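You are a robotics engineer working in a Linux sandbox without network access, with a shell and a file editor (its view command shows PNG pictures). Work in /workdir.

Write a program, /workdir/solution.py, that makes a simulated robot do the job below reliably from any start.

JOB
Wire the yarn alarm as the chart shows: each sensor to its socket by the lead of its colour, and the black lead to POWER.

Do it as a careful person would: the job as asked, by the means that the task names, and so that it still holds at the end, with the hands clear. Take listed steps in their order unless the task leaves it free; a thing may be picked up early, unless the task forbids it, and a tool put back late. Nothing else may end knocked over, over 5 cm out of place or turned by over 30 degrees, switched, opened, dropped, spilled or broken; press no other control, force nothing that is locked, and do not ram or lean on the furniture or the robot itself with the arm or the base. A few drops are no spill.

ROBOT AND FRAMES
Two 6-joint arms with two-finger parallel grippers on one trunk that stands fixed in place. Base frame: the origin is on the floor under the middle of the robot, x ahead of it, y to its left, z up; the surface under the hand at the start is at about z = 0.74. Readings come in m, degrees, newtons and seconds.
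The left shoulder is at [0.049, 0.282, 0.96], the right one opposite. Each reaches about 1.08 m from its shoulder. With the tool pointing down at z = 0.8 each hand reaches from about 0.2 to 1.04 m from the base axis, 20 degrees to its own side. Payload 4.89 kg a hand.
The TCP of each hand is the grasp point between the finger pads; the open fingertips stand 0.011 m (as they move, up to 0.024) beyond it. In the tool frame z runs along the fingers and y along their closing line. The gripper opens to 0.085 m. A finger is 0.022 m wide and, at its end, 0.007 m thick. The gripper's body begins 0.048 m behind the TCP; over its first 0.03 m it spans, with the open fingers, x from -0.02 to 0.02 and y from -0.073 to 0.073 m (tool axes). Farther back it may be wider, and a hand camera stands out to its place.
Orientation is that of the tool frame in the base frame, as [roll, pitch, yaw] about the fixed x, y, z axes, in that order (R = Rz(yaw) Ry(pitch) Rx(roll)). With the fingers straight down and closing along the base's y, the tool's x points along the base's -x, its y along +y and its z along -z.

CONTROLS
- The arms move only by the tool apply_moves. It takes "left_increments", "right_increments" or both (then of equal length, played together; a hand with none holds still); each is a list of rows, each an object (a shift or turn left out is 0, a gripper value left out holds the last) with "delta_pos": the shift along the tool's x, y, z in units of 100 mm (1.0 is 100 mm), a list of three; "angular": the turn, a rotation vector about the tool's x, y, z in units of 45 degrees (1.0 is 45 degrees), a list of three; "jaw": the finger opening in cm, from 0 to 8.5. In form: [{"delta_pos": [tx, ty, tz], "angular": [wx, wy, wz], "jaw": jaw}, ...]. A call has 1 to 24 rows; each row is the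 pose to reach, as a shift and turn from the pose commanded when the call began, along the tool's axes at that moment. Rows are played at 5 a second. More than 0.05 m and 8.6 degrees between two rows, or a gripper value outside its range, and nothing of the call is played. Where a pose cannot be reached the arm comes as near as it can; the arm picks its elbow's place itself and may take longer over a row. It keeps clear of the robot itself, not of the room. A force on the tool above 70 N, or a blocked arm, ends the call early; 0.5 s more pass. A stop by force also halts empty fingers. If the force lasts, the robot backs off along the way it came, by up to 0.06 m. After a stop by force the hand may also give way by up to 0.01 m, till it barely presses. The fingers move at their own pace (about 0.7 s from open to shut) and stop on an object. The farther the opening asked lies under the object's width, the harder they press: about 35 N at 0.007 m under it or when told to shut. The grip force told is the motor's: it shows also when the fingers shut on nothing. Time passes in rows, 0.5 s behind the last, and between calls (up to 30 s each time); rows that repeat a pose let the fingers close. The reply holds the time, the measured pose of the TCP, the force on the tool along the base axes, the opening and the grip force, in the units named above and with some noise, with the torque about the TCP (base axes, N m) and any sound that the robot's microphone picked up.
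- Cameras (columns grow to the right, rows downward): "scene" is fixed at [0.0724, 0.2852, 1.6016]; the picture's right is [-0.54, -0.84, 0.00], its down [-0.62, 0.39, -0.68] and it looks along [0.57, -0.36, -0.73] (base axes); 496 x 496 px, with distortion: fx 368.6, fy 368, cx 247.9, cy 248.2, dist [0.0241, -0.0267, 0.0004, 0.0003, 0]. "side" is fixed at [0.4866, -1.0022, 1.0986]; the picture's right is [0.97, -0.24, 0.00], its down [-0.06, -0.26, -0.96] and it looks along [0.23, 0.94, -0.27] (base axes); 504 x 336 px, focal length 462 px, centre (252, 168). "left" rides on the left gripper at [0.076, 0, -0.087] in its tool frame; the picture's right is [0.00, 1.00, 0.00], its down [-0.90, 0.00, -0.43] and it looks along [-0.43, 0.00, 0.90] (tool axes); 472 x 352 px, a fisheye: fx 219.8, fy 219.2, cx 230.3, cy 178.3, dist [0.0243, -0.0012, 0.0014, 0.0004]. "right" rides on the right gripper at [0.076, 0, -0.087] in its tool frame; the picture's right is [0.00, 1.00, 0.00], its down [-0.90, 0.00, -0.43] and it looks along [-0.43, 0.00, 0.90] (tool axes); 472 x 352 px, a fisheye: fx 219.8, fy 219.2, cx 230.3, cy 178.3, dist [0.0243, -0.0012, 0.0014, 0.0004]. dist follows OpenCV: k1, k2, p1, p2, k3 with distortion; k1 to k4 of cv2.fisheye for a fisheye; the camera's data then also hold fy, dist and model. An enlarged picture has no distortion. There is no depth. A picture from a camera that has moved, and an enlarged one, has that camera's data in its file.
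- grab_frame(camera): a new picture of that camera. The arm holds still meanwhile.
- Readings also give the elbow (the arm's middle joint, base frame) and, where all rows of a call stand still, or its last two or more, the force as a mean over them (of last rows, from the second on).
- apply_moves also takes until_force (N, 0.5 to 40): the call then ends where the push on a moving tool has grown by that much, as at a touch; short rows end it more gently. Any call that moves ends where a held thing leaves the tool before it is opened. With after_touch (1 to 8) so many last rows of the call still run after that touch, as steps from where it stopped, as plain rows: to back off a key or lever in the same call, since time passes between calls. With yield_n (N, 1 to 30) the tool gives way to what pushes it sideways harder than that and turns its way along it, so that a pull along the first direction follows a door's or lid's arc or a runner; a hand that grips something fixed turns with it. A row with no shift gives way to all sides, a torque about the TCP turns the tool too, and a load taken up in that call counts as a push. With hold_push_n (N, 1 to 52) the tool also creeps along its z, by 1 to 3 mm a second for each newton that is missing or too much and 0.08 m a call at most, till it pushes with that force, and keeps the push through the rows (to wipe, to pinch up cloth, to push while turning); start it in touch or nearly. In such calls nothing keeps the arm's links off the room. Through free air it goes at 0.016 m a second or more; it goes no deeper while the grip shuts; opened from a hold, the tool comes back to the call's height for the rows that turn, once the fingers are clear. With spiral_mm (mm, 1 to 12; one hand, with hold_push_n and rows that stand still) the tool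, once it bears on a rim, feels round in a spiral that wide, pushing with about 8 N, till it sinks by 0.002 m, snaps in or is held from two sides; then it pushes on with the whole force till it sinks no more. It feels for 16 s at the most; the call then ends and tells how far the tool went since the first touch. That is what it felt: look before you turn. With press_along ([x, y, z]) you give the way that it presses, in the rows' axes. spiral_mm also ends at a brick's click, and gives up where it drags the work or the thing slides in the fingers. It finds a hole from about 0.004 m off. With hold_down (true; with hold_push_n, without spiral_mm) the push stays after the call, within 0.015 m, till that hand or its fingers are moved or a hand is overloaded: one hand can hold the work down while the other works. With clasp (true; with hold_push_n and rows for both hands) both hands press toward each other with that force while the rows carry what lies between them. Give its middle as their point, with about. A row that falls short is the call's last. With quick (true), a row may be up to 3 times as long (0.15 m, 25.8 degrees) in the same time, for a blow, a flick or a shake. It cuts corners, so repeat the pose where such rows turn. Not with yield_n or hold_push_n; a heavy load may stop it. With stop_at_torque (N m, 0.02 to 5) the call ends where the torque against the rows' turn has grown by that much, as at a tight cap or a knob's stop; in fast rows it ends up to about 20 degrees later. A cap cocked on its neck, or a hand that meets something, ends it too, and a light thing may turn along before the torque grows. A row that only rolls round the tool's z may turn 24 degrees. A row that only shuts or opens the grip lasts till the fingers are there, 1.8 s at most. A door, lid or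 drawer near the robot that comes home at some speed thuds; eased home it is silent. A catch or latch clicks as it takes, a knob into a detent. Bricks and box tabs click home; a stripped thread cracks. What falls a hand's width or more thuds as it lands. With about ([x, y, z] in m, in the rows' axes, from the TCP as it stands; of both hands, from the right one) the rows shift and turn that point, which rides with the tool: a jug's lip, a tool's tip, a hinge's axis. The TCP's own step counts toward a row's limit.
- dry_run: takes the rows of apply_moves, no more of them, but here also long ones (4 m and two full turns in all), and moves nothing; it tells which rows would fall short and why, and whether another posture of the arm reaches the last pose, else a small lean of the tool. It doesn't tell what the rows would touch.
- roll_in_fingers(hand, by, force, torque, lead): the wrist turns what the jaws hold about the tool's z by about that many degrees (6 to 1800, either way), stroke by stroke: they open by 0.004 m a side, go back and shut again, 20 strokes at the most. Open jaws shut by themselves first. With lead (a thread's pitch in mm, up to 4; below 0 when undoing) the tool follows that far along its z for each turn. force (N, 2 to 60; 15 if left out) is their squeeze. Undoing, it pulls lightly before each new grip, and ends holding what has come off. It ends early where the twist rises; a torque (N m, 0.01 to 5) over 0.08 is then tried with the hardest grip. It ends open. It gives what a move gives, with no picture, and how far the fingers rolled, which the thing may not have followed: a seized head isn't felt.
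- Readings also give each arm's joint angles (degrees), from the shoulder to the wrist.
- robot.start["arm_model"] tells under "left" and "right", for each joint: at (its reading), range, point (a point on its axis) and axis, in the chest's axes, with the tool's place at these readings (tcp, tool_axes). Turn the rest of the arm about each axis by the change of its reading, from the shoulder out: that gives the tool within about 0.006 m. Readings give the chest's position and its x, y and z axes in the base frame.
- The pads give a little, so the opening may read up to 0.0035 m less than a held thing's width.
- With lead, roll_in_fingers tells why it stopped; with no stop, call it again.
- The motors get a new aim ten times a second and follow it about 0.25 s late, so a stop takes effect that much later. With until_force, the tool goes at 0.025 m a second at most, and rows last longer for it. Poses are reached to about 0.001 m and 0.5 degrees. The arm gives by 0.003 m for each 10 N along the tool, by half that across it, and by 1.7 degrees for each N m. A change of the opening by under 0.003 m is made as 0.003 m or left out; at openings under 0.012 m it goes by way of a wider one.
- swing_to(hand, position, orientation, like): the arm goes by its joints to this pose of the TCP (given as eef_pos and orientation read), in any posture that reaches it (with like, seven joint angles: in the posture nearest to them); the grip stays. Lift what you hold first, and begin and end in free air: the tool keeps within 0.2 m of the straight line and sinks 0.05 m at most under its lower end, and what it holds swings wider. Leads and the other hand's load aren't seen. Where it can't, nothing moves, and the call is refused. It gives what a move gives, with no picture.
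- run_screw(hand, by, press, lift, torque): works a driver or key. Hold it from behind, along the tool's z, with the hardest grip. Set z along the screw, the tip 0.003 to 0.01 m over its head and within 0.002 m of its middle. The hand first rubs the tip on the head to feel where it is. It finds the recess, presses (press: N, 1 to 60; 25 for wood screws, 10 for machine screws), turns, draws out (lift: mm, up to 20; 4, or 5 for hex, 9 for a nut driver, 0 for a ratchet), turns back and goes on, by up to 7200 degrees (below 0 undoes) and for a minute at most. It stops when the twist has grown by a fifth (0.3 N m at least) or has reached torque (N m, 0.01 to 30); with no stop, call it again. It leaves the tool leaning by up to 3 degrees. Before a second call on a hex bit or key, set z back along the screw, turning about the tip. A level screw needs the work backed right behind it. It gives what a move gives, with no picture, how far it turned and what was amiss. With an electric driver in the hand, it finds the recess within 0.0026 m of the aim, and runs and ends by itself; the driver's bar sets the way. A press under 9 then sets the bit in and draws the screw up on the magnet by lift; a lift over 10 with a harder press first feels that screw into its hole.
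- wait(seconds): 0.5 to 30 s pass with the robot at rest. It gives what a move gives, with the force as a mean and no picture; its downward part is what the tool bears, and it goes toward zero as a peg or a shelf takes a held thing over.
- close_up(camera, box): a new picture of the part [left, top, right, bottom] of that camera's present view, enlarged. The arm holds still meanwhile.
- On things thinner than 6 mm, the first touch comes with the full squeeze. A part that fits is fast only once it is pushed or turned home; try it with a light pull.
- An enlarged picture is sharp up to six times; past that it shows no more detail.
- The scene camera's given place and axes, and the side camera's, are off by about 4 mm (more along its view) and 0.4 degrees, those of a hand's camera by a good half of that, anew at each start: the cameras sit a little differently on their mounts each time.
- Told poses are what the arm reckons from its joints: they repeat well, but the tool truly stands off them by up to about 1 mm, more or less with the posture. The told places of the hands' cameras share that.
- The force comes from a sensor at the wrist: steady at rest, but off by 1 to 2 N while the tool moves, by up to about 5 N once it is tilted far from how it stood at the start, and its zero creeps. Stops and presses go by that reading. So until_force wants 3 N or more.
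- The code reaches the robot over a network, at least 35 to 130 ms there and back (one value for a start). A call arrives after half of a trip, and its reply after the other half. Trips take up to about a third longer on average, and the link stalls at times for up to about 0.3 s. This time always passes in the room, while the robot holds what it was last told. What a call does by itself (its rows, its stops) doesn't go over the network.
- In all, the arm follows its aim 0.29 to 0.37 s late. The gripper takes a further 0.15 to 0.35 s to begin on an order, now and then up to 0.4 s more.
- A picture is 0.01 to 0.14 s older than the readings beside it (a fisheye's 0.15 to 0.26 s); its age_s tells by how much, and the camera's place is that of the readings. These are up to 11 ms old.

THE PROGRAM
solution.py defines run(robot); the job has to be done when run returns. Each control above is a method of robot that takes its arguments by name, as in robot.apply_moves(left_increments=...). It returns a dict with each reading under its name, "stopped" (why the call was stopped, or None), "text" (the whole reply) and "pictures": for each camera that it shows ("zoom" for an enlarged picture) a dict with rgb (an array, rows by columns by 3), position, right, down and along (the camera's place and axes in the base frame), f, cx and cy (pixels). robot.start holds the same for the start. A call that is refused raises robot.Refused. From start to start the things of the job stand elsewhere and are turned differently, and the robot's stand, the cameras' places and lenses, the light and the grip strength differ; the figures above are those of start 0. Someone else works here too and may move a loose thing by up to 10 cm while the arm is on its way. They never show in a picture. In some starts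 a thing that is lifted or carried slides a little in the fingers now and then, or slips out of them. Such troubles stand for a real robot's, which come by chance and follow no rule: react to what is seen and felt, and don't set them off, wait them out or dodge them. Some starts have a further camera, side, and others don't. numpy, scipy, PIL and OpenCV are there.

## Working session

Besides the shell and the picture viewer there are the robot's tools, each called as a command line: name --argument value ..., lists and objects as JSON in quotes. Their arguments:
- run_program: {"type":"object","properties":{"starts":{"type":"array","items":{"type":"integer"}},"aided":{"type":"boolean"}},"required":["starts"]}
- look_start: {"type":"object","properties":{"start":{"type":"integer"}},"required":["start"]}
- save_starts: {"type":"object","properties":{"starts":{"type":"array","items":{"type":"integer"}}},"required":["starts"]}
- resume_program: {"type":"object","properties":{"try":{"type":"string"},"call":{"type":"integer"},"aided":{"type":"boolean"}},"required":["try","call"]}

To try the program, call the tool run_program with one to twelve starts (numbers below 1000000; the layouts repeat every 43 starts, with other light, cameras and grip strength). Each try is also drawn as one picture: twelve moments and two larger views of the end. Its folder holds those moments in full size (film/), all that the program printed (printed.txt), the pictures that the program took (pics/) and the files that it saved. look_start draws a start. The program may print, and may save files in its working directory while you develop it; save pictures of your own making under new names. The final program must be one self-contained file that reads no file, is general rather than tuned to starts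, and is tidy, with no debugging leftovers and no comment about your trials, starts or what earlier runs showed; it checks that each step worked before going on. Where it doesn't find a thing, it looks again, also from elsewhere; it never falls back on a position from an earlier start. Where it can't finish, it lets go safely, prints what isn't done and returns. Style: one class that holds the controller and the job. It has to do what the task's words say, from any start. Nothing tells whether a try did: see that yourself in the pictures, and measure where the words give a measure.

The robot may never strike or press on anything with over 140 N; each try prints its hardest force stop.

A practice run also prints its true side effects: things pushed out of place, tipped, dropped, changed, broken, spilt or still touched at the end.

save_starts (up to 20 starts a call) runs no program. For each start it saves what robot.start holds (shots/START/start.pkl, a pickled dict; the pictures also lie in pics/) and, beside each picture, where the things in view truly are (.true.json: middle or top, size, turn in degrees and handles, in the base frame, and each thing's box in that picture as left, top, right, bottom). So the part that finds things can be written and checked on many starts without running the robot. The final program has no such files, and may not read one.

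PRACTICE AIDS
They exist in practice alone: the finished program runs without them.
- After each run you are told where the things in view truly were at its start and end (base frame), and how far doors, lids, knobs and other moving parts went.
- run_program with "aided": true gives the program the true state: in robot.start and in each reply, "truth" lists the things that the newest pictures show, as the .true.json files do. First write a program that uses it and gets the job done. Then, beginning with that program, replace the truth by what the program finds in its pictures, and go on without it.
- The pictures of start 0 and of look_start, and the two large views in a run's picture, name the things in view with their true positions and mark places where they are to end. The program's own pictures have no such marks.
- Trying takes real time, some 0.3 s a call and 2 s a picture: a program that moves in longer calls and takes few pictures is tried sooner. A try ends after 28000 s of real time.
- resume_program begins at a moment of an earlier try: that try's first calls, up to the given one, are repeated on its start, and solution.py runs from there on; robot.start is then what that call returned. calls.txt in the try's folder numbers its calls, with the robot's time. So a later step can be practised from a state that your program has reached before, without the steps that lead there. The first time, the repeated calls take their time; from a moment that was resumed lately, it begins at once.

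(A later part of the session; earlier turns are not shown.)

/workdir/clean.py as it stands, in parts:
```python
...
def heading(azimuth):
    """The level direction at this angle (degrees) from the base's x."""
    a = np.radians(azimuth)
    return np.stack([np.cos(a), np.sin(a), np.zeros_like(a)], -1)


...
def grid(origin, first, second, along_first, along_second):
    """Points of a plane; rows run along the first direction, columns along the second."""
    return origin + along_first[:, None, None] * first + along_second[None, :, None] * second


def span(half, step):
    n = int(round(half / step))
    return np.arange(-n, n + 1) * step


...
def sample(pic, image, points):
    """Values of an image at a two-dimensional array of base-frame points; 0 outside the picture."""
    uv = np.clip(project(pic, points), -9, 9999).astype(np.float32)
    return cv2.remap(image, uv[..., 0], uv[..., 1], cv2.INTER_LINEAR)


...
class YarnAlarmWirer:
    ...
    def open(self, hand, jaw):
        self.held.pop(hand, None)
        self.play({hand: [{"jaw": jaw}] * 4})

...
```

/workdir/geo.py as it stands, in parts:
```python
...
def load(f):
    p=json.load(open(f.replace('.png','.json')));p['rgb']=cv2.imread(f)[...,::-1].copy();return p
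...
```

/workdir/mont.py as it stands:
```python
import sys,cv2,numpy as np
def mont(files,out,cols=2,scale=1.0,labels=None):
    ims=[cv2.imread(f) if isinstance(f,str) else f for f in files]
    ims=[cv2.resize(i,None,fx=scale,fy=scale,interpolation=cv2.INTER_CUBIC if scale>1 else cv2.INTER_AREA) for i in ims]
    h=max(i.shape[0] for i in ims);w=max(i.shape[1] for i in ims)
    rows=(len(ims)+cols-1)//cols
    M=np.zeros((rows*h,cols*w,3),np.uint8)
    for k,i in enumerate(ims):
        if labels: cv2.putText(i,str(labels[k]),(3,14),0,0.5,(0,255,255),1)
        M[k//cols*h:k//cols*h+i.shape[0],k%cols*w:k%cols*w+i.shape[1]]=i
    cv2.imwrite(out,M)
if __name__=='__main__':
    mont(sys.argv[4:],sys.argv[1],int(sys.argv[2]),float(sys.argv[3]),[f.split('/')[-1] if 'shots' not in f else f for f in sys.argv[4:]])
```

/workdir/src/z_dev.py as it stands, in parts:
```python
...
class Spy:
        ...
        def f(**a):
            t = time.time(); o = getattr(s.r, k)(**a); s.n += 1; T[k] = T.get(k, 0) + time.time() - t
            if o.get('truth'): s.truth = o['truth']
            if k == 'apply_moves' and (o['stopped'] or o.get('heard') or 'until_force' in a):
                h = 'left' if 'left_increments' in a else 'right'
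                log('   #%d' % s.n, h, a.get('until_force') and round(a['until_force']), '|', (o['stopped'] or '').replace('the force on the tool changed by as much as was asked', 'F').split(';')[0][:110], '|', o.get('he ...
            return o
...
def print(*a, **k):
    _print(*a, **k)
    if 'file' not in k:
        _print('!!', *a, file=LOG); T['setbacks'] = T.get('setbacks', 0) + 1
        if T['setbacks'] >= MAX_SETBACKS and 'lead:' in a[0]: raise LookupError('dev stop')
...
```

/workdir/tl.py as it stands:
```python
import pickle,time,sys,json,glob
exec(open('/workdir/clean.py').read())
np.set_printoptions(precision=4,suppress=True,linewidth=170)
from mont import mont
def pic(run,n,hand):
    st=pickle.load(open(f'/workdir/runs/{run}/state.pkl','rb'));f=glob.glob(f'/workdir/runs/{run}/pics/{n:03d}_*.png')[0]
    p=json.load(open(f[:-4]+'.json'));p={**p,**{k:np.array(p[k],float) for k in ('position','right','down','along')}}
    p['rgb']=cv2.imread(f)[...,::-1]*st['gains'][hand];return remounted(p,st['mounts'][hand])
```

View /workdir/v/a.png

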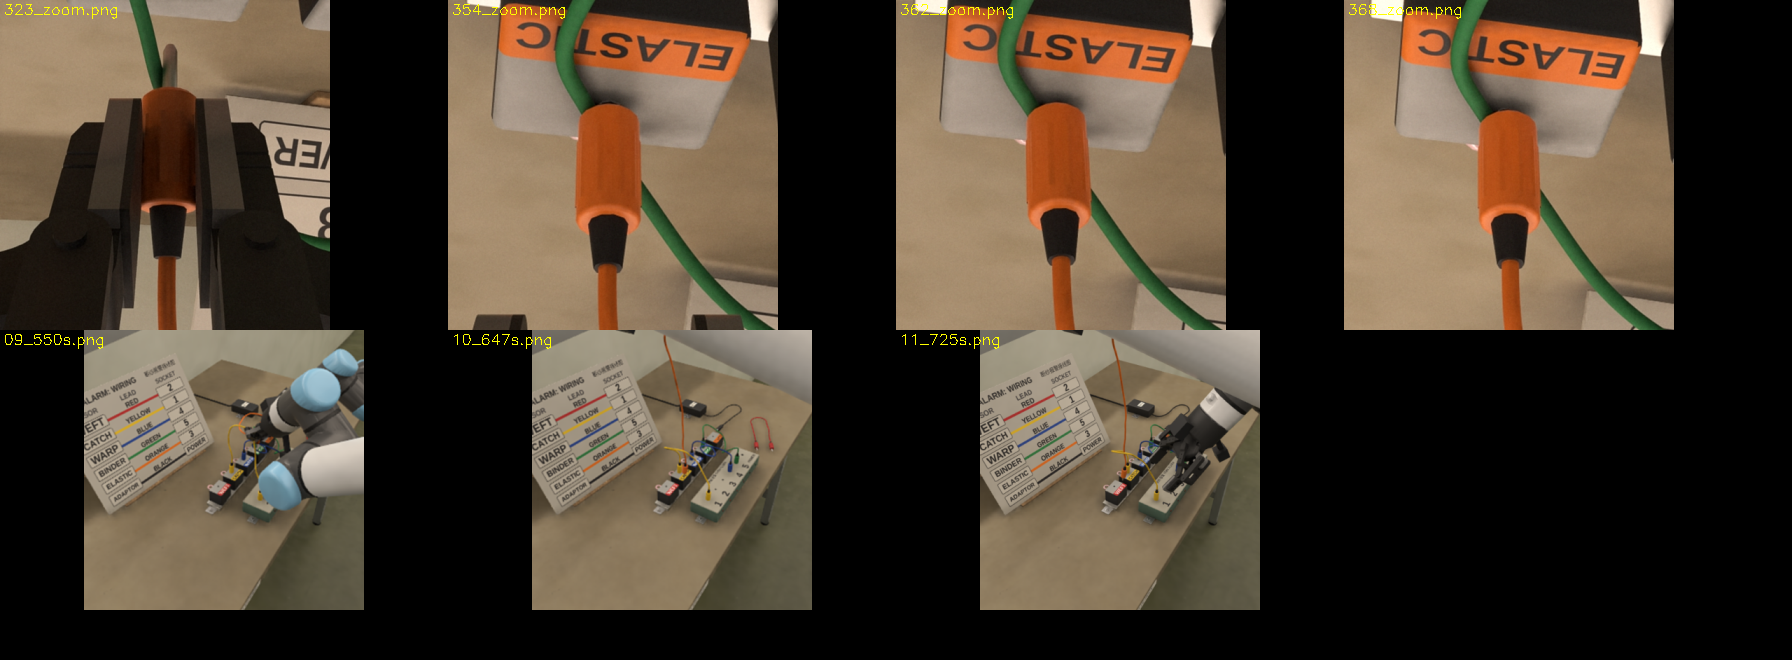

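```bash
cd /workdir && cat > pn.py <<'E'
import sys,glob,re
# picture file for the k-th picture call
def pics(run):
    calls=[l.split() for l in open(f'/workdir/runs/{run}/calls.txt')]
    fs=sorted([f for f in glob.glob(f'/workdir/runs/{run}/pics/*.png') if not f.split('/')[-1].startswith('000')],key=lambda f:int(f.split('/')[-1].split('_')[0]))
    pc=[int(c[0]) for c in calls if c[3] in('close_up','grab_frame')]
    return dict(zip(pc,fs)),len(pc),len(fs)
if __name__=='__main__':
    d,a,b=pics(sys.argv[1]); lo,hi=int(sys.argv[2]),int(sys.argv[3])
    print(a,b,file=sys.stderr); print(' '.join(v for k,v in d.items() if lo<=k<=hi))
E
python3 mont.py v/a.png 5 0.7 $(python3 pn.py 020_start11 290 323) $(python3 pn.py 020_start0 335 372) $(python3 pn.py 020_start0 410 440)
```

```text
120 120
109 109
109 109
```

View /workdir/v/a.png

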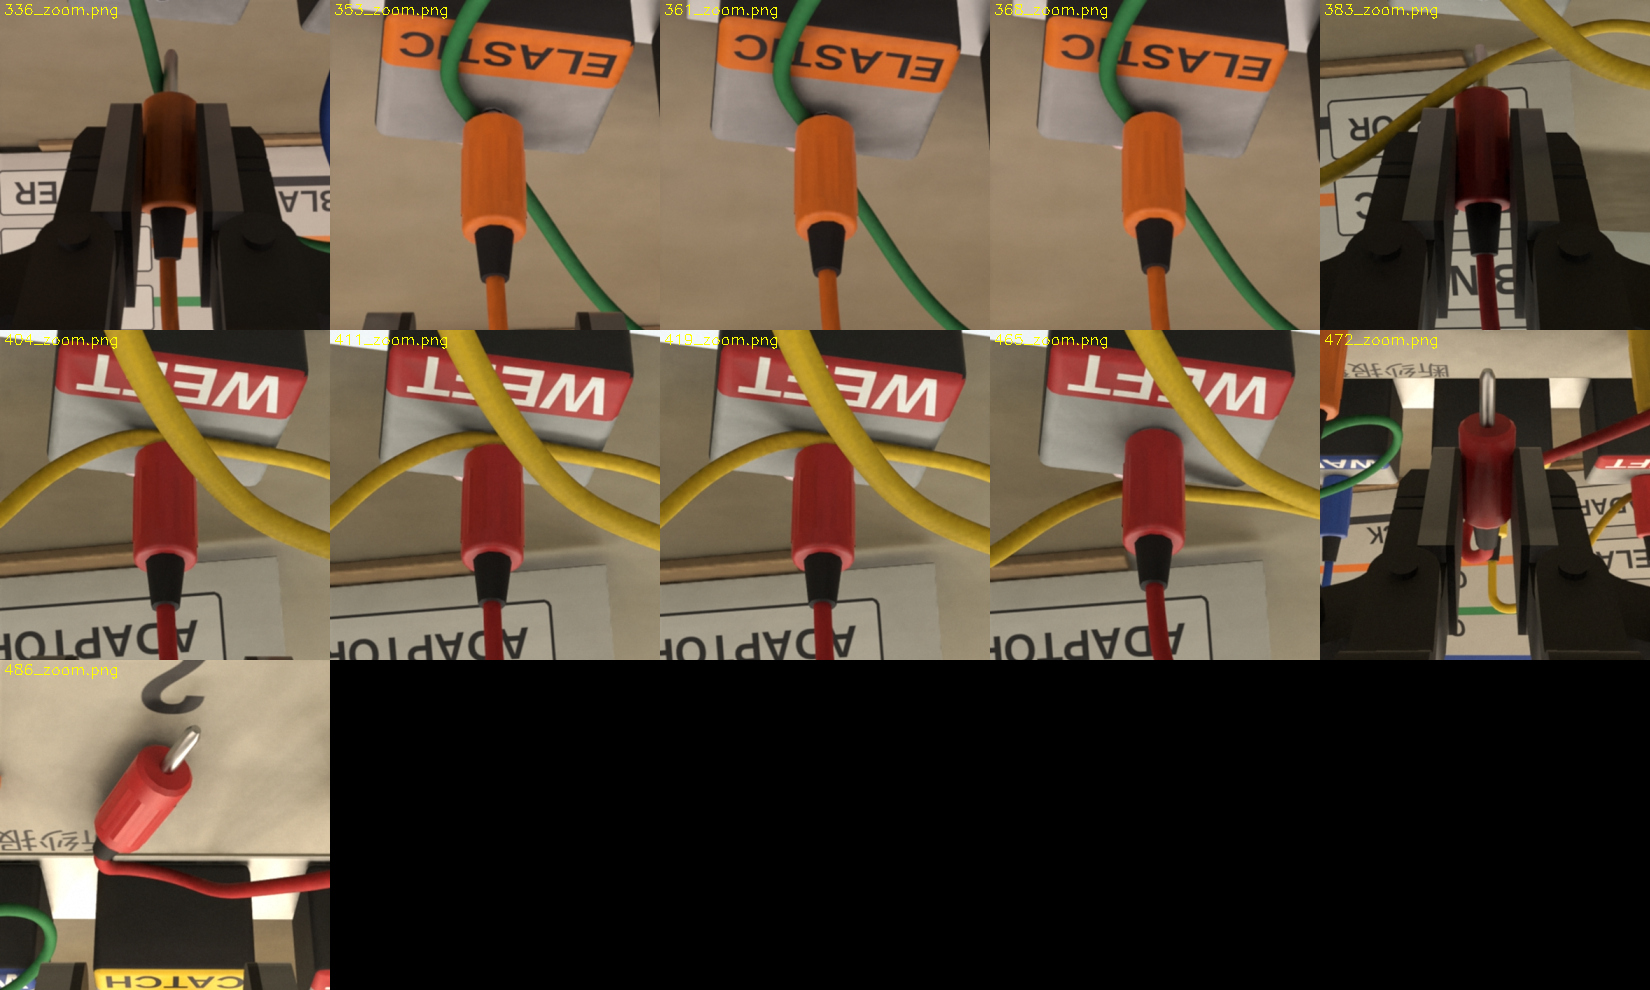

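```bash
cd /workdir && for s in 30 3 8 23 36; do python3 - <<E
import pn
d,a,b=pn.pics('020_start$s'); ks=sorted(d)
print($s,[(k,d[k].split('/')[-1]) for k in ks[-24:] if 'zoom' not in d[k]], ks[-1])
E
done; python3 mont.py v/a.png 3 1.2 runs/020_start{30,3,8,23,36}/film/11_*.png; python3 -c "
import cv2;print(cv2.imread('/workdir/runs/020_start3/film.png').shape)"
```

```text
30 [(435, '487_left.png'), (440, '492_right.png')] 485
3 [(368, '418_left.png'), (373, '423_right.png')] 417
8 [] 500
23 [(415, '465_left.png'), (420, '470_right.png')] 494
36 [(390, '441_left.png'), (395, '446_right.png')] 482
(1000, 1280, 3)
```

```bash
cd /workdir && python3 - <<'E'
import cv2,numpy as np
from mont import mont
ims=[]
for s in (30,3,8,23,36,21):
    im=cv2.imread(f'runs/020_start{s}/film.png'); h=im.shape[0]; print(im.shape)
    ims.append(im)
cv2.imwrite('v/b.png',ims[1])
E
```

```text
(1000, 1280, 3)
(1000, 1280, 3)
(1000, 1280, 3)
(1000, 1280, 3)
(1000, 1280, 3)
(1000, 1280, 3)
```

View /workdir/v/b.png

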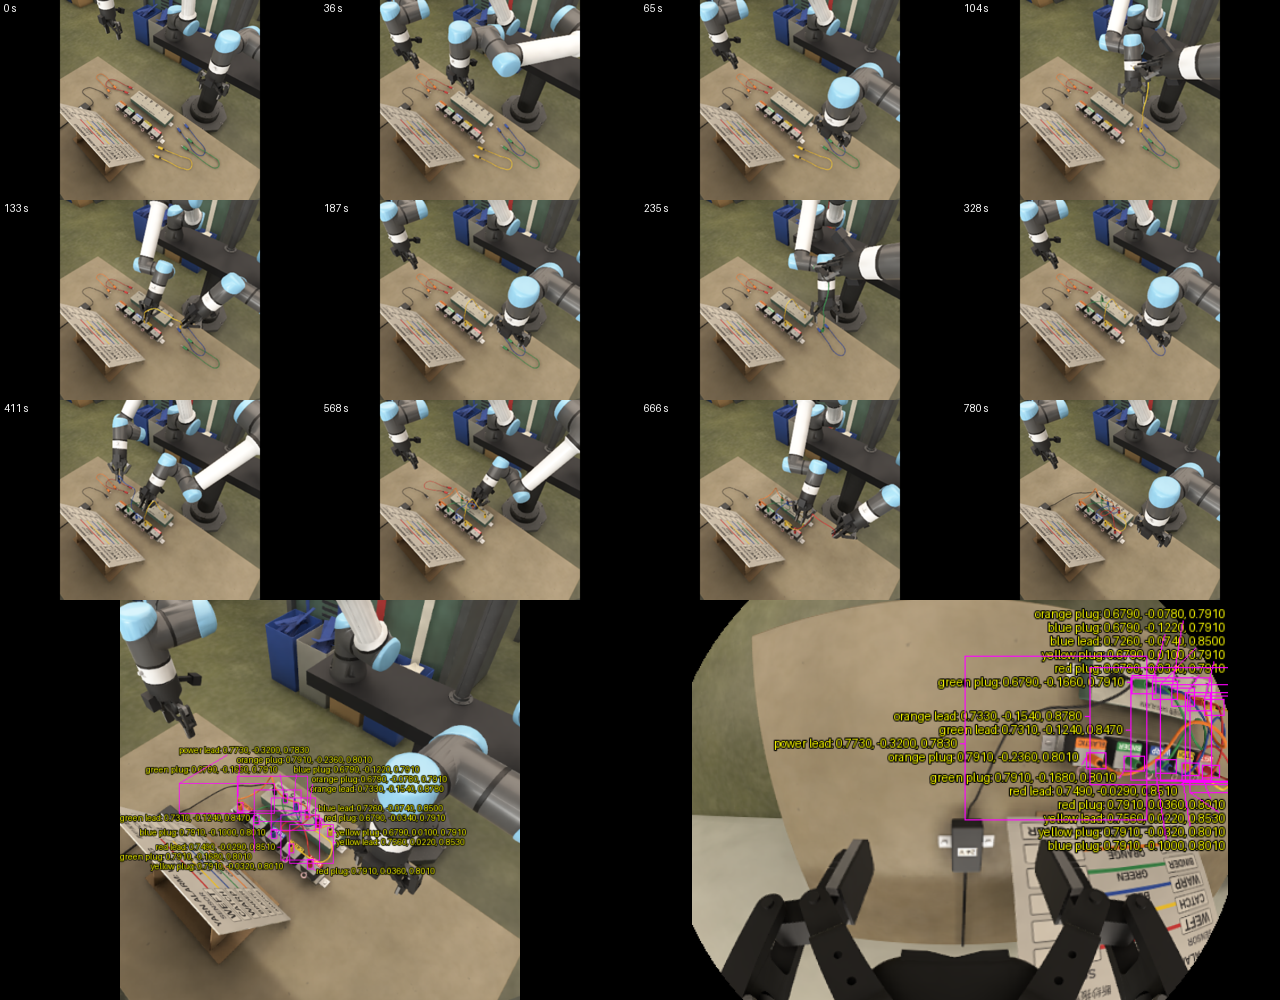

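```bash
cd /workdir && python3 - <<'E'
import cv2,numpy as np,pn,glob
from mont import mont
ims=[];lab=[]
for s in (21,11,0,3,8):
    d,a,b=pn.pics(f'020_start{s}')
    fs=[(k,f) for k,f in d.items() if 'zoom' not in f and k>40]
    print(s,[(k,f.split('/')[-1]) for k,f in fs])
E
python3 -c "
import cv2;print(cv2.imread('/workdir/runs/020_start3/film/11_780s.png').shape)"
```

```text
21 [(100, '127_left.png'), (103, '130_right.png'), (173, '210_left.png'), (176, '213_right.png'), (240, '283_left.png'), (241, '284_right.png')]
11 [(119, '147_left.png'), (122, '150_right.png'), (186, '222_left.png'), (189, '225_right.png'), (255, '297_left.png'), (256, '298_right.png'), (331, '378_left.png'), (332, '379_right.png'), (335, '382_left.png'), (336, '383_right.png'), (338, '385_left.png'), (339, '386_right.png'), (344, '391_left.png'), (345, '392_right.png'), (347, '395_right.png'), (349, '397_left.png'), (353, '401_left.png'), (354, '402_right.png'), (360, '408_left.png'), (361, '409_right.png'), (364, '412_left.png'), (365, '413_right.png'), (367, '415_left.png'), (368, '416_right.png'), (373, '421_left.png'), (374, '422_right.png'), (376, '425_right.png'), (378, '427_left.png'), (382, '431_left.png'), (383, '432_right.png')]
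0 [(100, '124_left.png'), (103, '127_right.png'), (166, '199_left.png'), (169, '202_right.png'), (236, '275_left.png'), (237, '276_right.png'), (301, '345_left.png'), (302, '346_right.png')]
3 [(98, '124_left.png'), (101, '127_right.png'), (166, '201_left.png'), (169, '204_right.png'), (233, '274_left.png'), (234, '275_right.png'), (300, '346_left.png'), (301, '347_right.png'), (368, '418_left.png'), (373, '423_right.png')]
8 [(101, '126_left.png'), (104, '129_right.png'), (169, '203_left.png'), (172, '206_right.png'), (234, '274_left.png'), (235, '275_right.png'), (305, '350_left.png'), (306, '351_right.png'), (371, '420_left.png'), (376, '425_right.png')]
(400, 640, 3)
```

```bash
cd /workdir && python3 - <<'E'
import cv2,numpy as np,pn,glob
from mont import mont
from tl import *
ims=[];lab=[]
for s,ns in ((21,(127,210,283)),(11,(147,222,297)),(0,(124,199,275,345)),(3,(124,201,274,346,418)),(8,(126,203,274,350,420))):
    st=pickle.load(open(f'runs/020_start{s}/state.pkl','rb'))
    for k in range(5):
        if k>=len(ns): ims.append(np.zeros((10,10,3),np.uint8));lab.append('');continue
        p=pic(f'020_start{s}',ns[k],'left')
        pl=grid(st['origin']+[.05,0,.06],-heading(0),-heading(90),span(.17,.001),span(.19,.001))
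        ims.append(np.clip(sample(p,p['rgb'].astype(np.float32),pl),0,255).astype(np.uint8)[...,::-1].copy());lab.append(f'{s} {ns[k]}')
mont(ims,'v/a.png',5,0.9,lab)
E
```

```text
(no output)
```

View /workdir/v/a.png

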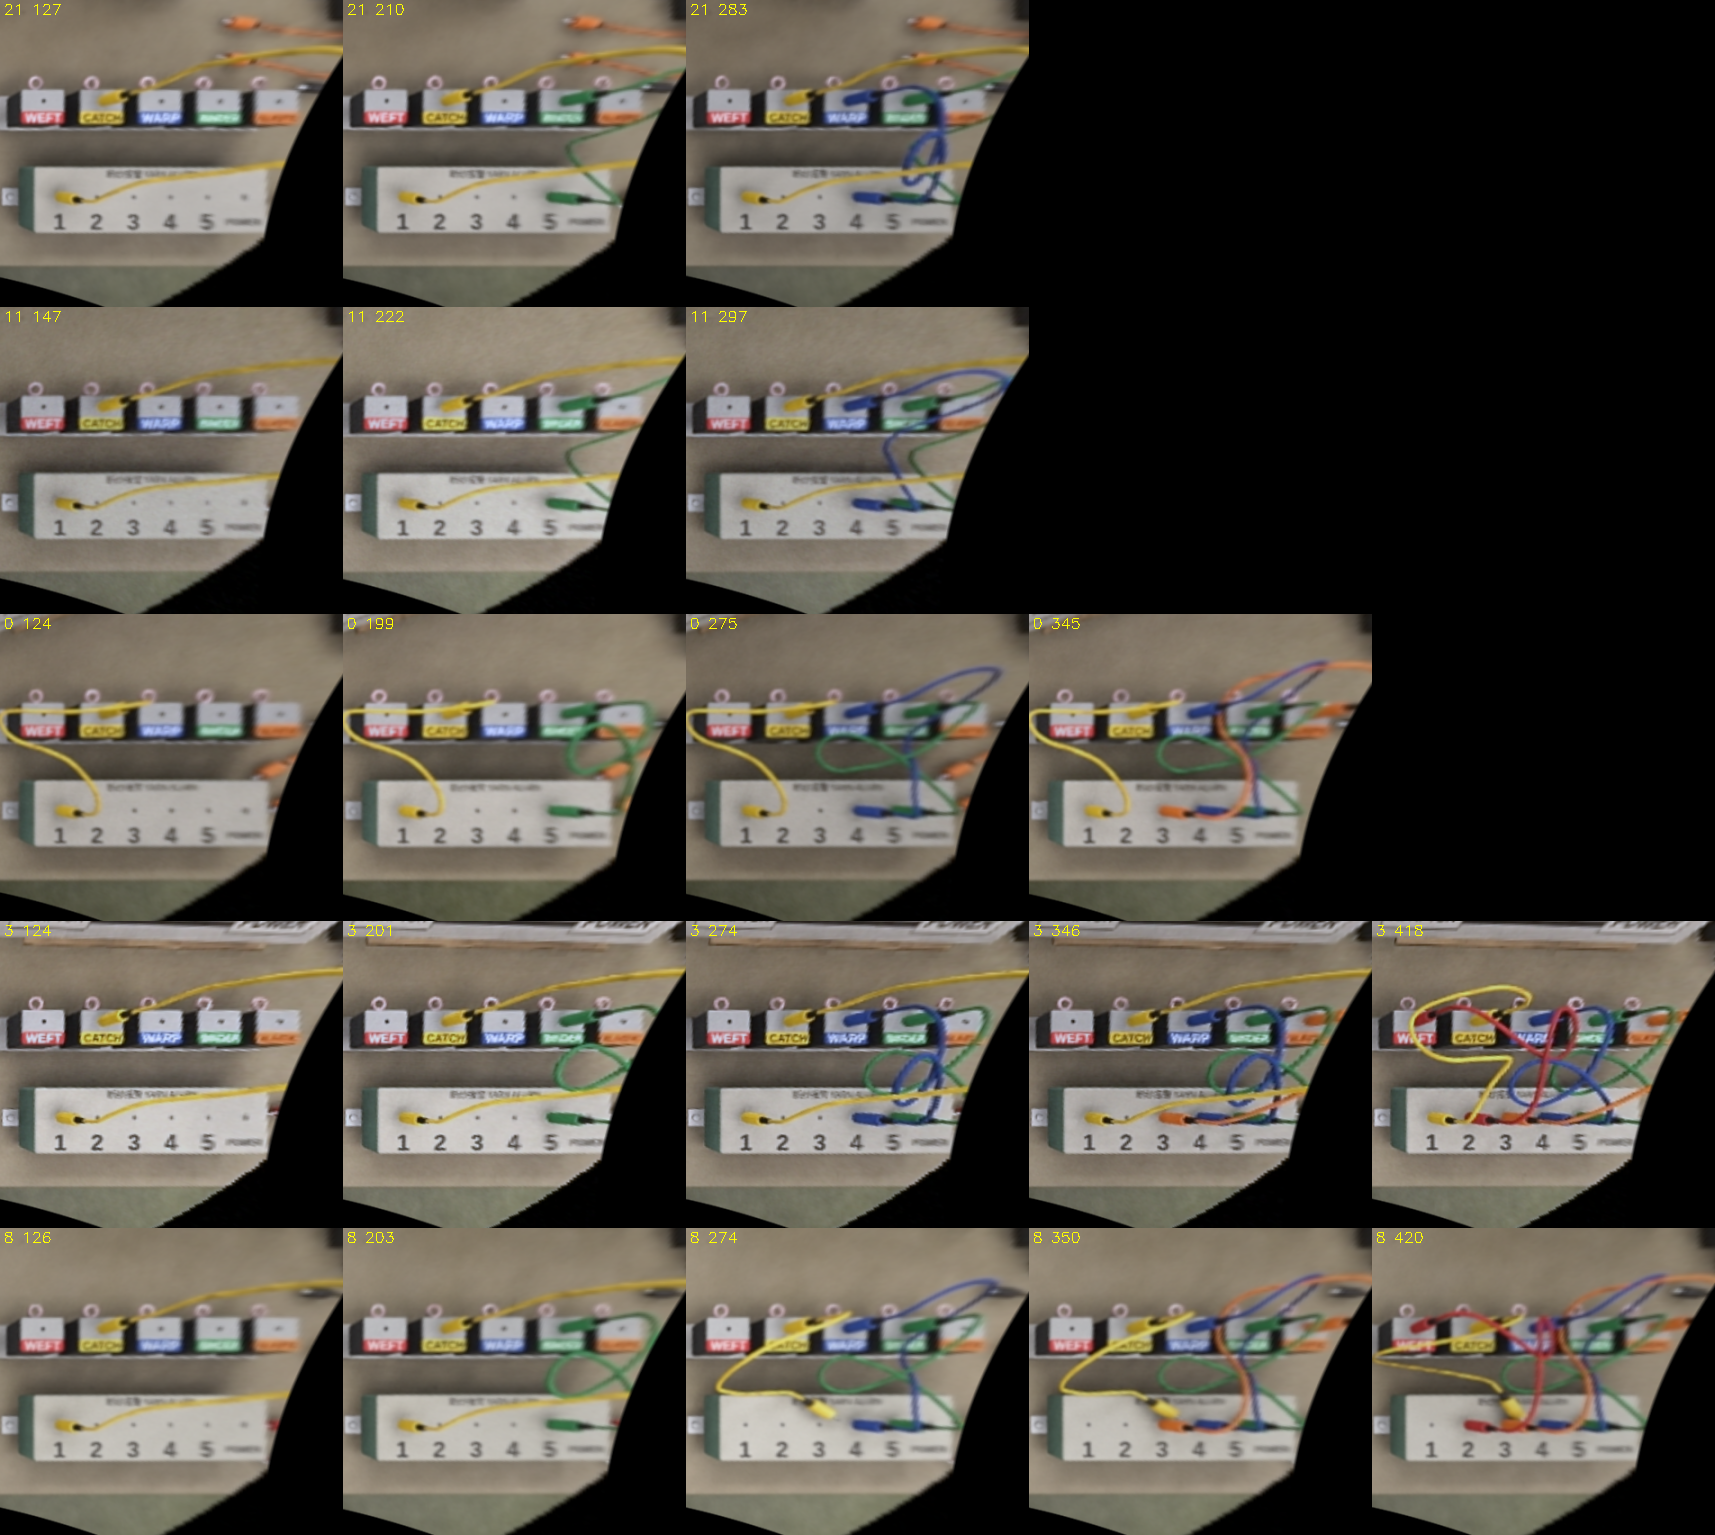

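```bash
cd /workdir && grep -n -E "pop|thud|!!|TIGHT|unplug|inspect|^end" runs/020_start{8,3,30,23,36}/log.txt | cut -c1-220; grep -v "      fit" runs/020_start8/log.txt | sed -n 48,70p | cut -c1-200;  grep -v "      fit" runs/020_start8/log.txt | tail -45 | cut -c1-200
```

```text
runs/020_start8/log.txt:98:   #216 left None |  | pop [0.84, -0.0406, 0.9892] F [-1.8, 0.7, -1.9] 0.0236
runs/020_start8/log.txt:198:#408 t=746 inspect
runs/020_start8/log.txt:225:#430 t=770 unplug ('yellow', 'sensor')
runs/020_start8/log.txt:229:   TIGHT #436 left [-2. -2. -2. -2. -2. -2.  1.  5. 10.]
runs/020_start8/log.txt:230:   #437 left None |  | pop [0.8821, 0.0188, 0.863] F [-1.2, 0.7, -2.4] 0.0127
runs/020_start8/log.txt:258:#488 t=882 inspect
runs/020_start8/log.txt:281:!! All leads are plugged in.
runs/020_start8/log.txt:282:end 502 891.2 [('black', 'socket'), ('blue', 'sensor'), ('blue', 'socket'), ('green', 'sensor'), ('green', 'socket'), ('orange', 'sensor'), ('orange', 'socket'), ('red', 'sensor'), ('red', 'so
runs/020_start3/log.txt:193:#405 t=771 inspect
runs/020_start3/log.txt:216:!! All leads are plugged in.
runs/020_start3/log.txt:217:end 419 780.3 [('black', 'socket'), ('blue', 'sensor'), ('blue', 'socket'), ('green', 'sensor'), ('green', 'socket'), ('orange', 'sensor'), ('orange', 'socket'), ('red', 'sensor'), ('red', 'so
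runs/020_start30/log.txt:216:#473 t=856 inspect
runs/020_start30/log.txt:239:!! All leads are plugged in.
runs/020_start30/log.txt:240:end 487 864.5 [('black', 'socket'), ('blue', 'sensor'), ('blue', 'socket'), ('green', 'sensor'), ('green', 'socket'), ('orange', 'sensor'), ('orange', 'socket'), ('red', 'sensor'), ('red', 's
runs/020_start23/log.txt:204:#482 t=842 inspect
runs/020_start23/log.txt:227:!! All leads are plugged in.
runs/020_start23/log.txt:228:end 496 850.5 [('black', 'socket'), ('blue', 'sensor'), ('blue', 'socket'), ('green', 'sensor'), ('green', 'socket'), ('orange', 'sensor'), ('orange', 'socket'), ('red', 'sensor'), ('red', 's
runs/020_start36/log.txt:199:#470 t=874 inspect
runs/020_start36/log.txt:222:!! All leads are plugged in.
runs/020_start36/log.txt:223:end 484 883.6 [('black', 'socket'), ('blue', 'sensor'), ('blue', 'socket'), ('green', 'sensor'), ('green', 'socket'), ('orange', 'sensor'), ('orange', 'socket'), ('red', 'sensor'), ('red', 's
   #161 right 22 |  | snap [0.7687, -0.1183, 0.811] F [-3.3, -3.2, 21.8] 0.0127
   push True front h 40.2
   SHORT #164 right [ 1.4  0.7 -6.5]
   standing 0.7
#167 t=310 pick_up blue
   plugs [([-0.042, 0.253, 0.007], -102, False), ([0.006, 0.246, 0.007], -98, False)] -> ('left', array([-0.042,  0.253,  0.007]), (55.0, 1, np.False_))
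   #180 left 4 |  | None [0.7449, 0.2314, 0.7637] F [-4.7, 0.1, -1.3] 0.0239
   #183 grip left [ 3.7 -1.5 35.9] ang 35.6 ok 0.0127 est-true(tool) [ 0.3 -1.1  0.5] tilt 90 est 0.2
#183 t=336 take_other_end left blue
   #199 grip right [11.  -0.2 30.2] ang 38.8 ok 0.0127 est-true(tool) [-0.9 -0.9  2.2] tilt 2 est 88.4
#199 t=365 plug_in_next blue
   #205 grip left [ 3.3 -0.3 35.3] ang 35.8 ok 0.0127 est-true(tool) [-1.4  0.2  0.2] tilt 1 est 89.9
#205 t=380 feel_into left ('blue', 'sensor') -10.0
   PECKS 1 ('blue', 'sensor') left [] -> [-0.2  0.1 -3.2]
#210 t=389 push_home left ('blue', 'sensor') -10.0
   #211 left 22 |  | snap [0.8741, -0.0469, 0.8206] F [-4.4, 3.4, 18.6] 0.0127
   push True front h 50.9
   SHORT #214 left [ 1.  -0.9 -8.2]
   standing 0.8
   #216 left None |  | pop [0.84, -0.0406, 0.9892] F [-1.8, 0.7, -1.9] 0.0236
#217 t=403 plug_in_next blue
   #221 grip right [11.3  0.1 30.3] ang 39.1 ok 0.0127 est-true(tool) [-1.5 -0.2  1.7] tilt 0 est 89.6
#221 t=410 feel_into right ('blue', 'socket') 0.0
   standing 0.5
   standing 0.3
   standing 0.5
   standing 0.9
   standing None
   standing None
   standing None
#430 t=770 unplug ('yellow', 'sensor')
   standing 0.7
   #435 left 6 |  | None [0.8818, 0.0191, 0.8246] F [-2.4, 2.4, -0.5] 0.0243
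   TIGHT #436 left [-2. -2. -2. -2. -2. -2.  1.  5. 10.]
   #437 left None |  | pop [0.8821, 0.0188, 0.863] F [-1.2, 0.7, -2.4] 0.0127
   #438 grip left [11.1 -0.3 34.2] ang 34.9 ok 0.0127 est-true(tool) [-0.9  0.8  1. ] tilt 1 est 89.7
#438 t=787 take_other_end left yellow
   #454 grip right [11.   0.  29.9] ang 43.6 ok 0.0127 est-true(tool) [-0.4 -0.8  1.2] tilt 15 est 74.4
#454 t=815 plug_in_next yellow
   #460 grip right [10.9  0.2 29.8] ang 43.6 ok 0.0127 est-true(tool) [-1.1 -0.1  1.3] tilt 0 est 89.9
#460 t=828 feel_into right ('yellow', 'sensor') 10.0
   PECKS 1 ('yellow', 'sensor') right [] -> [ 0.1 -0.1 -2.8]
#464 t=836 push_home right ('yellow', 'sensor') 10.0
   #465 right 22 |  | snap [0.8796, 0.0154, 0.8185] F [-1.5, -2.3, 16.8] 0.0127
   push True front h 49.9
   standing 0.3
#471 t=851 plug_in_next yellow
   #475 grip left [11.1 -0.5 34.2] ang 34.7 ok 0.0127 est-true(tool) [-1.1 -0.   0.3] tilt 1 est 89.7
#475 t=858 feel_into left ('yellow', 'socket') -10.0
   PECKS 1 ('yellow', 'socket') left [] -> [ 0.   0.7 -2.8]
#479 t=865 push_home left ('yellow', 'socket') -10.0
   #480 left 22 |  | snap [0.7694, 0.062, 0.8142] F [-3.6, 3.5, 19.2] 0.0127
   push True front h 40.3
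   standing 0.4
#488 t=882 inspect
   standing 1.2
   standing 1.0
   standing 0.7
   standing 1.2
   standing 1.3
   standing 1.5
   standing 0.7
   standing 1.0
   standing 0.9
   standing 1.0
   standing 0.8
!! All leads are plugged in.
end 502 891.2 [('black', 'socket'), ('blue', 'sensor'), ('blue', 'socket'), ('green', 'sensor'), ('green', 'socket'), ('orange', 'sensor'), ('orange', 'socket'), ('red', 'sensor'), ('red', 'socket'), 
```

```bash
cd /workdir && ls runs/020_start8/film; python3 pn.py 020_start8 195 230;  python3 mont.py v/a.png 3 1.0 $(python3 pn.py 020_start8 200 230) runs/020_start8/film/0[678]*
```

```text
00_0s.png
01_40s.png
02_81s.png
03_107s.png
04_154s.png
05_218s.png
06_306s.png
07_422s.png
08_577s.png
09_679s.png
10_795s.png
11_891s.png
/workdir/runs/020_start8/pics/231_zoom.png /workdir/runs/020_start8/pics/236_zoom.png /workdir/runs/020_start8/pics/243_zoom.png /workdir/runs/020_start8/pics/253_zoom.png /workdir/runs/020_start8/pics/260_zoom.png /workdir/runs/020_start8/pics/270_zoom.png141 141
141 141
```

View /workdir/v/a.png

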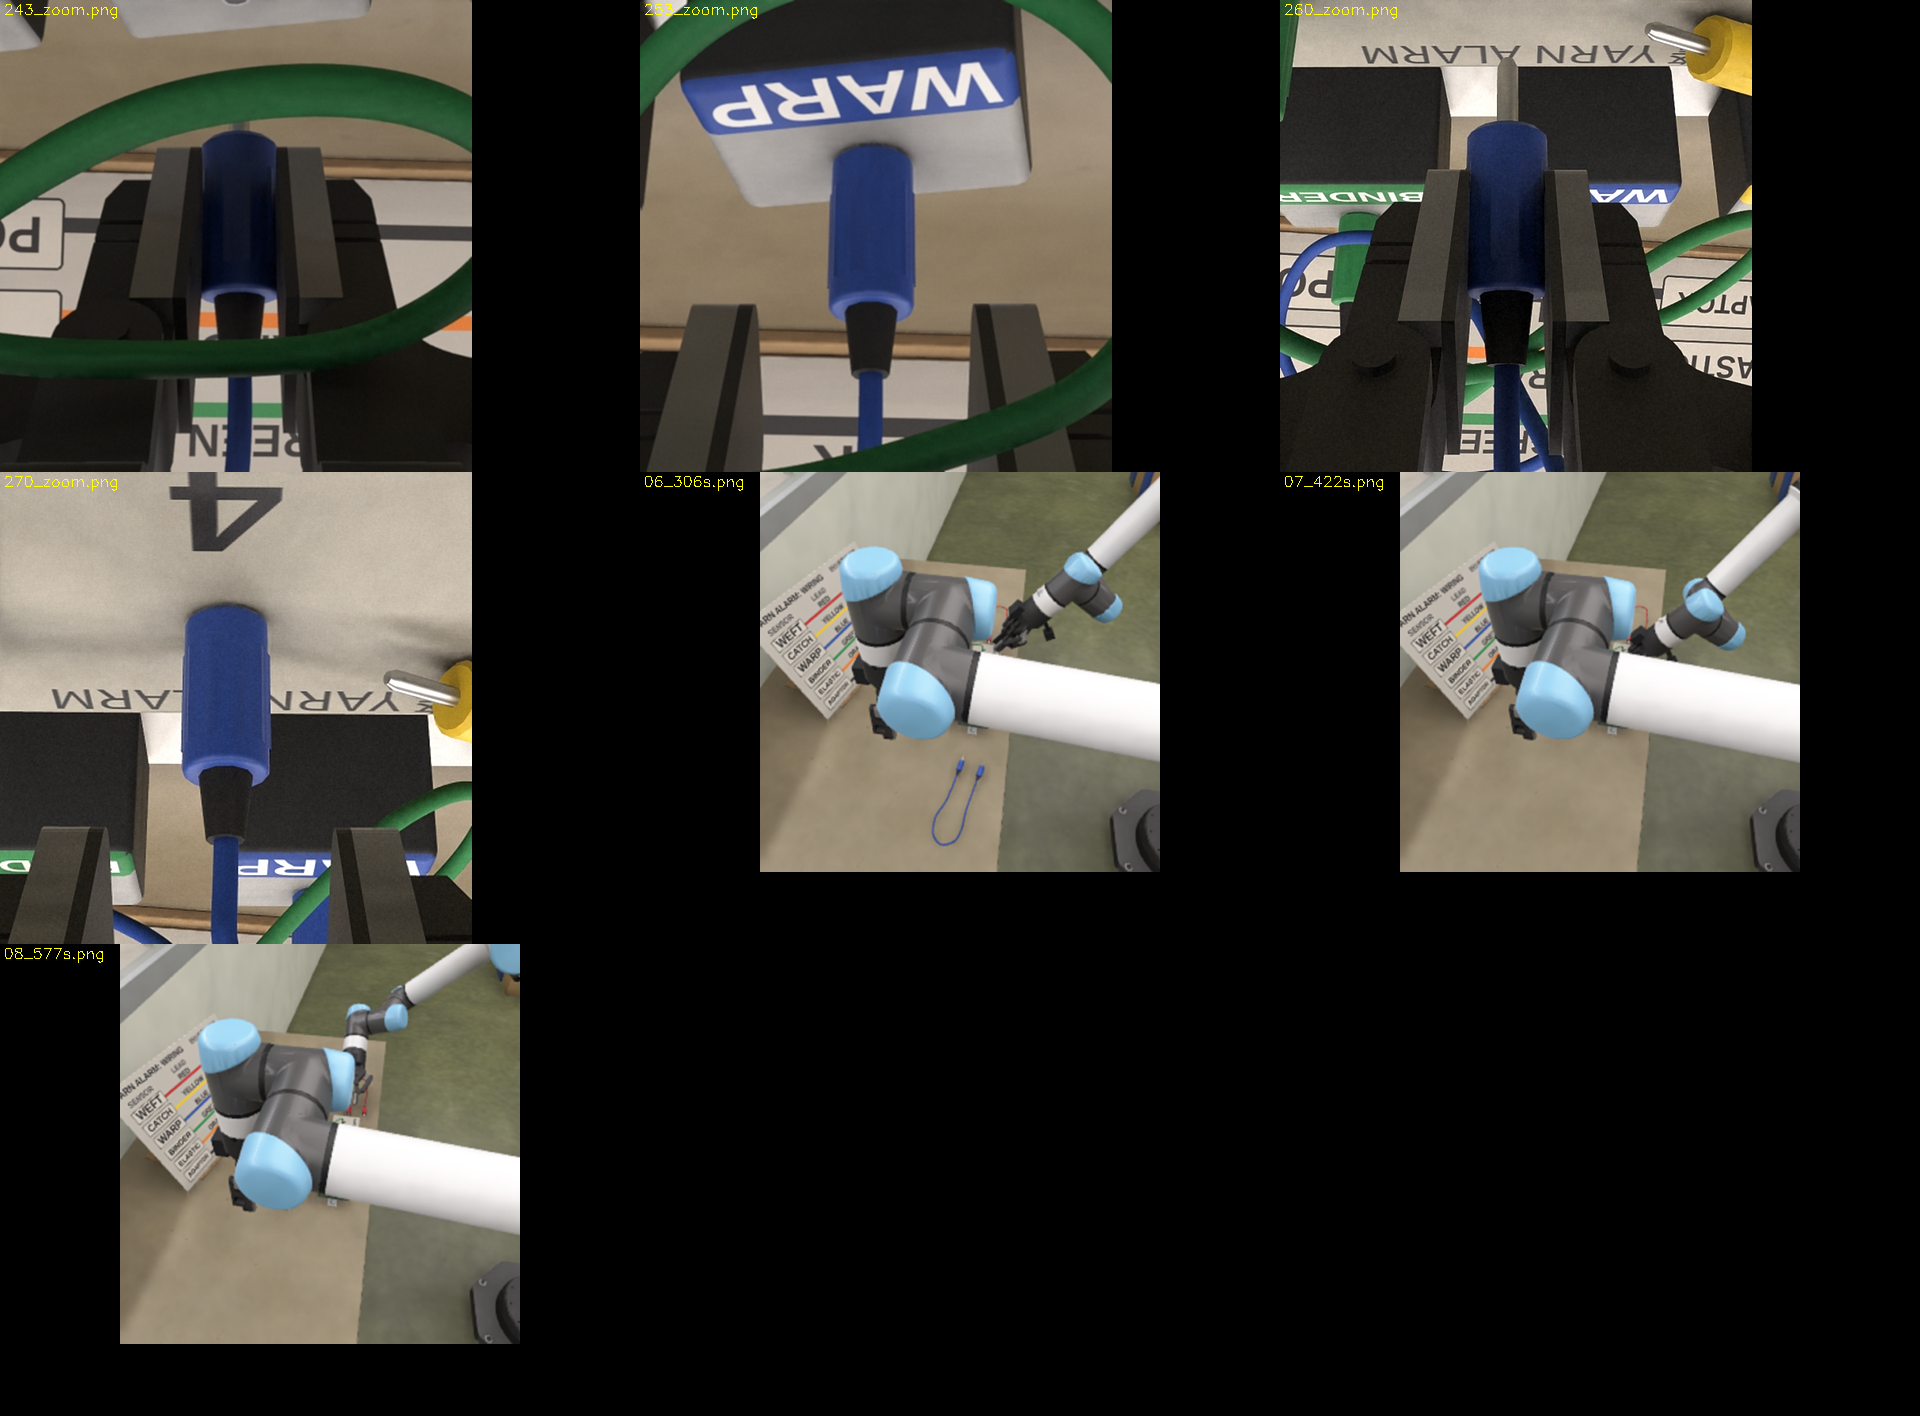

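```bash
cd /workdir
grep -h "PECKS" runs/020_*/log.txt | grep -v "PECKS 1 " | cut -c1-330; grep -h "PECKS 1 .*black" runs/020_*/log.txt; grep -h " 22 |" runs/020_*/log.txt | awk '{print $0}' | sed -E 's/.*\| (.*)\| (snap|None) .*F \[.*, (.*)\].*/\1 \2 \3/' | sort | awk '{printf "%s;", $0}' | sed 's/stopped in row [0-9]* ([a-z]* hand): //g'
```

```text
   PECKS 2 ('red', 'sensor') right [[0.3, -1.1, -0.2]] -> [ 0.5  0.7 -3.7]
   PECKS 6 ('yellow', 'socket') left [[1.0, -0.7, -1.4], [0.2, 0.1, -1.6], [-1.1, -0.0, -0.7], [2.5, 0.4, -0.4], [-2.6, -0.1, -0.4]] -> [ 1.1  0.1 -3.8]
   PECKS 2 ('green', 'socket') right [[-0.3, 0.4, -0.4]] -> [ 1.6 -0.7 -3.6]
   PECKS 4 ('orange', 'sensor') right [[0.8, -0.4, -1.0], [-1.3, 0.1, 0.0], [0.6, -0.6, -1.5]] -> [ 1.1 -0.6 -3.5]
   PECKS 3 ('yellow', 'sensor') right [[-0.2, 0.5, -1.0], [1.3, -0.7, -0.1]] -> [-1.4  0.6 -3.1]
   PECKS 7 ('green', 'socket') right [[0.2, -0.5, 0.2], [-1.2, 0.6, -0.5], [1.5, 0.6, 0.5], [0.2, 0.5, 0.4], [-1.3, -0.1, -0.4], [2.5, -0.0, 0.4]] -> [-2.5  0.2 -2.4]
   PECKS 2 ('blue', 'socket') right [[0.9, 0.2, -0.3]] -> [-1.1 -0.3 -3.5]
   PECKS 5 ('orange', 'socket') left [[0.2, 0.5, 0.1], [-1.4, -0.4, -1.2], [0.9, -0.5, -0.0], [2.2, 0.1, 0.1]] -> [-2.2 -0.1 -3.9]
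   PECKS 7 ('black', 'socket') right [[0.0, -0.2, -2.5], [-1.4, 0.0, -2.2], [0.8, -0.0, -0.8], [2.1, 0.2, -0.8], [-2.3, -0.1, -0.2], [0.4, 0.6, -2.2]] -> [-0.8  0.2 -2.7]
   PECKS 10 ('blue', 'sensor') left [[-0.3, -0.7, 0.4], [1.0, -0.2, 0.3], [-0.1, -0.2, 0.4], [-1.7, 0.7, 0.2], [1.8, -0.5, 0.2], [-1.0, -0.3, 0.1], [0.3, 1.3, 0.2], [-2.6, -0.2, -0.0], [3.7, 0.4, -0.8]] -> [ 2.8  0.7 -2.6]
   PECKS 2 ('green', 'sensor') left [[0.9, 0.6, 0.6]] -> [-1.7  0.2 -2.5]
   PECKS 2 ('blue', 'socket') right [[0.1, -0.2, 0.3]] -> [-1.6  0.3 -2.1]
   PECKS 4 ('orange', 'socket') left [[0.3, -0.1, -0.2], [-0.7, -0.1, -1.2], [1.6, -0.4, 0.1]] -> [-1.7  0.2 -2.4]
   PECKS 2 ('red', 'socket') left [[0.2, 0.1, -0.3]] -> [-1.5 -0.1 -2.8]
   PECKS 10 ('black', 'socket') right [[0.2, 0.2, -2.2], [-0.5, 0.1, -2.3], [0.7, 0.1, -2.2], [-0.7, 0.1, -2.2], [1.1, -0.1, -2.2], [-0.8, -0.1, -2.3], [-2.4, 0.2, -2.0], [2.1, -0.2, 0.4], [3.8, 0.5, 0.4]] -> [-1.7 -0.4 -2.2]
   PECKS 1 ('black', 'socket') right [] -> [-0.1 -0.1 -3.4]
   PECKS 1 ('black', 'socket') right [] -> [ 0.5 -0.6 -3.1]
   PECKS 1 ('black', 'socket') right [] -> [ 0.1 -0.4 -2.7]
  None 11.1;  None 17.4;  None 18.0;  None 19.0;  None 21.6;  None 21.9;  None 22.9;  snap 12.3;  snap 14.6;  snap 14.9;  snap 15.2;  snap 15.4;  snap 15.5;  snap 15.7;  snap 15.8;  snap 16.1;  snap 16.3;  snap 16.4;  snap 16.5;  snap 16.6;  snap 16.7;  snap 16.7;  snap 16.7;  snap 16.8;  snap 16.9;  snap 17.0;  snap 17.0;  snap 17.1;  snap 17.2;  snap 17.3;  snap 17.4;  snap 17.6;  snap 17.6;  snap 17.8;  snap 18.1;  snap 18.1;  snap 18.2;  snap 18.4;  snap 18.4;  snap 18.4;  snap 18.4;  snap 18.5;  snap 18.6;  snap 18.7;  snap 19.2;  snap 19.3;  snap 19.4;  snap 19.4;  snap 19.6;  snap 19.7;  snap 19.8;  snap 19.9;  snap 19.9;  snap 20.0;  snap 20.6;  snap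 20.6;  snap 20.9;  snap 21.0;  snap 21.0;  snap 21.2;  snap 21.2;  snap 21.3;  snap 21.4;  snap 21.5;  snap 21.5;  snap 21.6;  snap 21.8;  snap 21.9;  snap 21.9;  snap 22.0;  snap 22.1;  snap 22.2;  snap 22.3;  snap 22.6;  snap 23.8;  snap 23.9;  snap 24.7;F  snap -4.8;F  None 3.4;F  snap 1.2;F  snap 0.2;F  snap 3.2;
```

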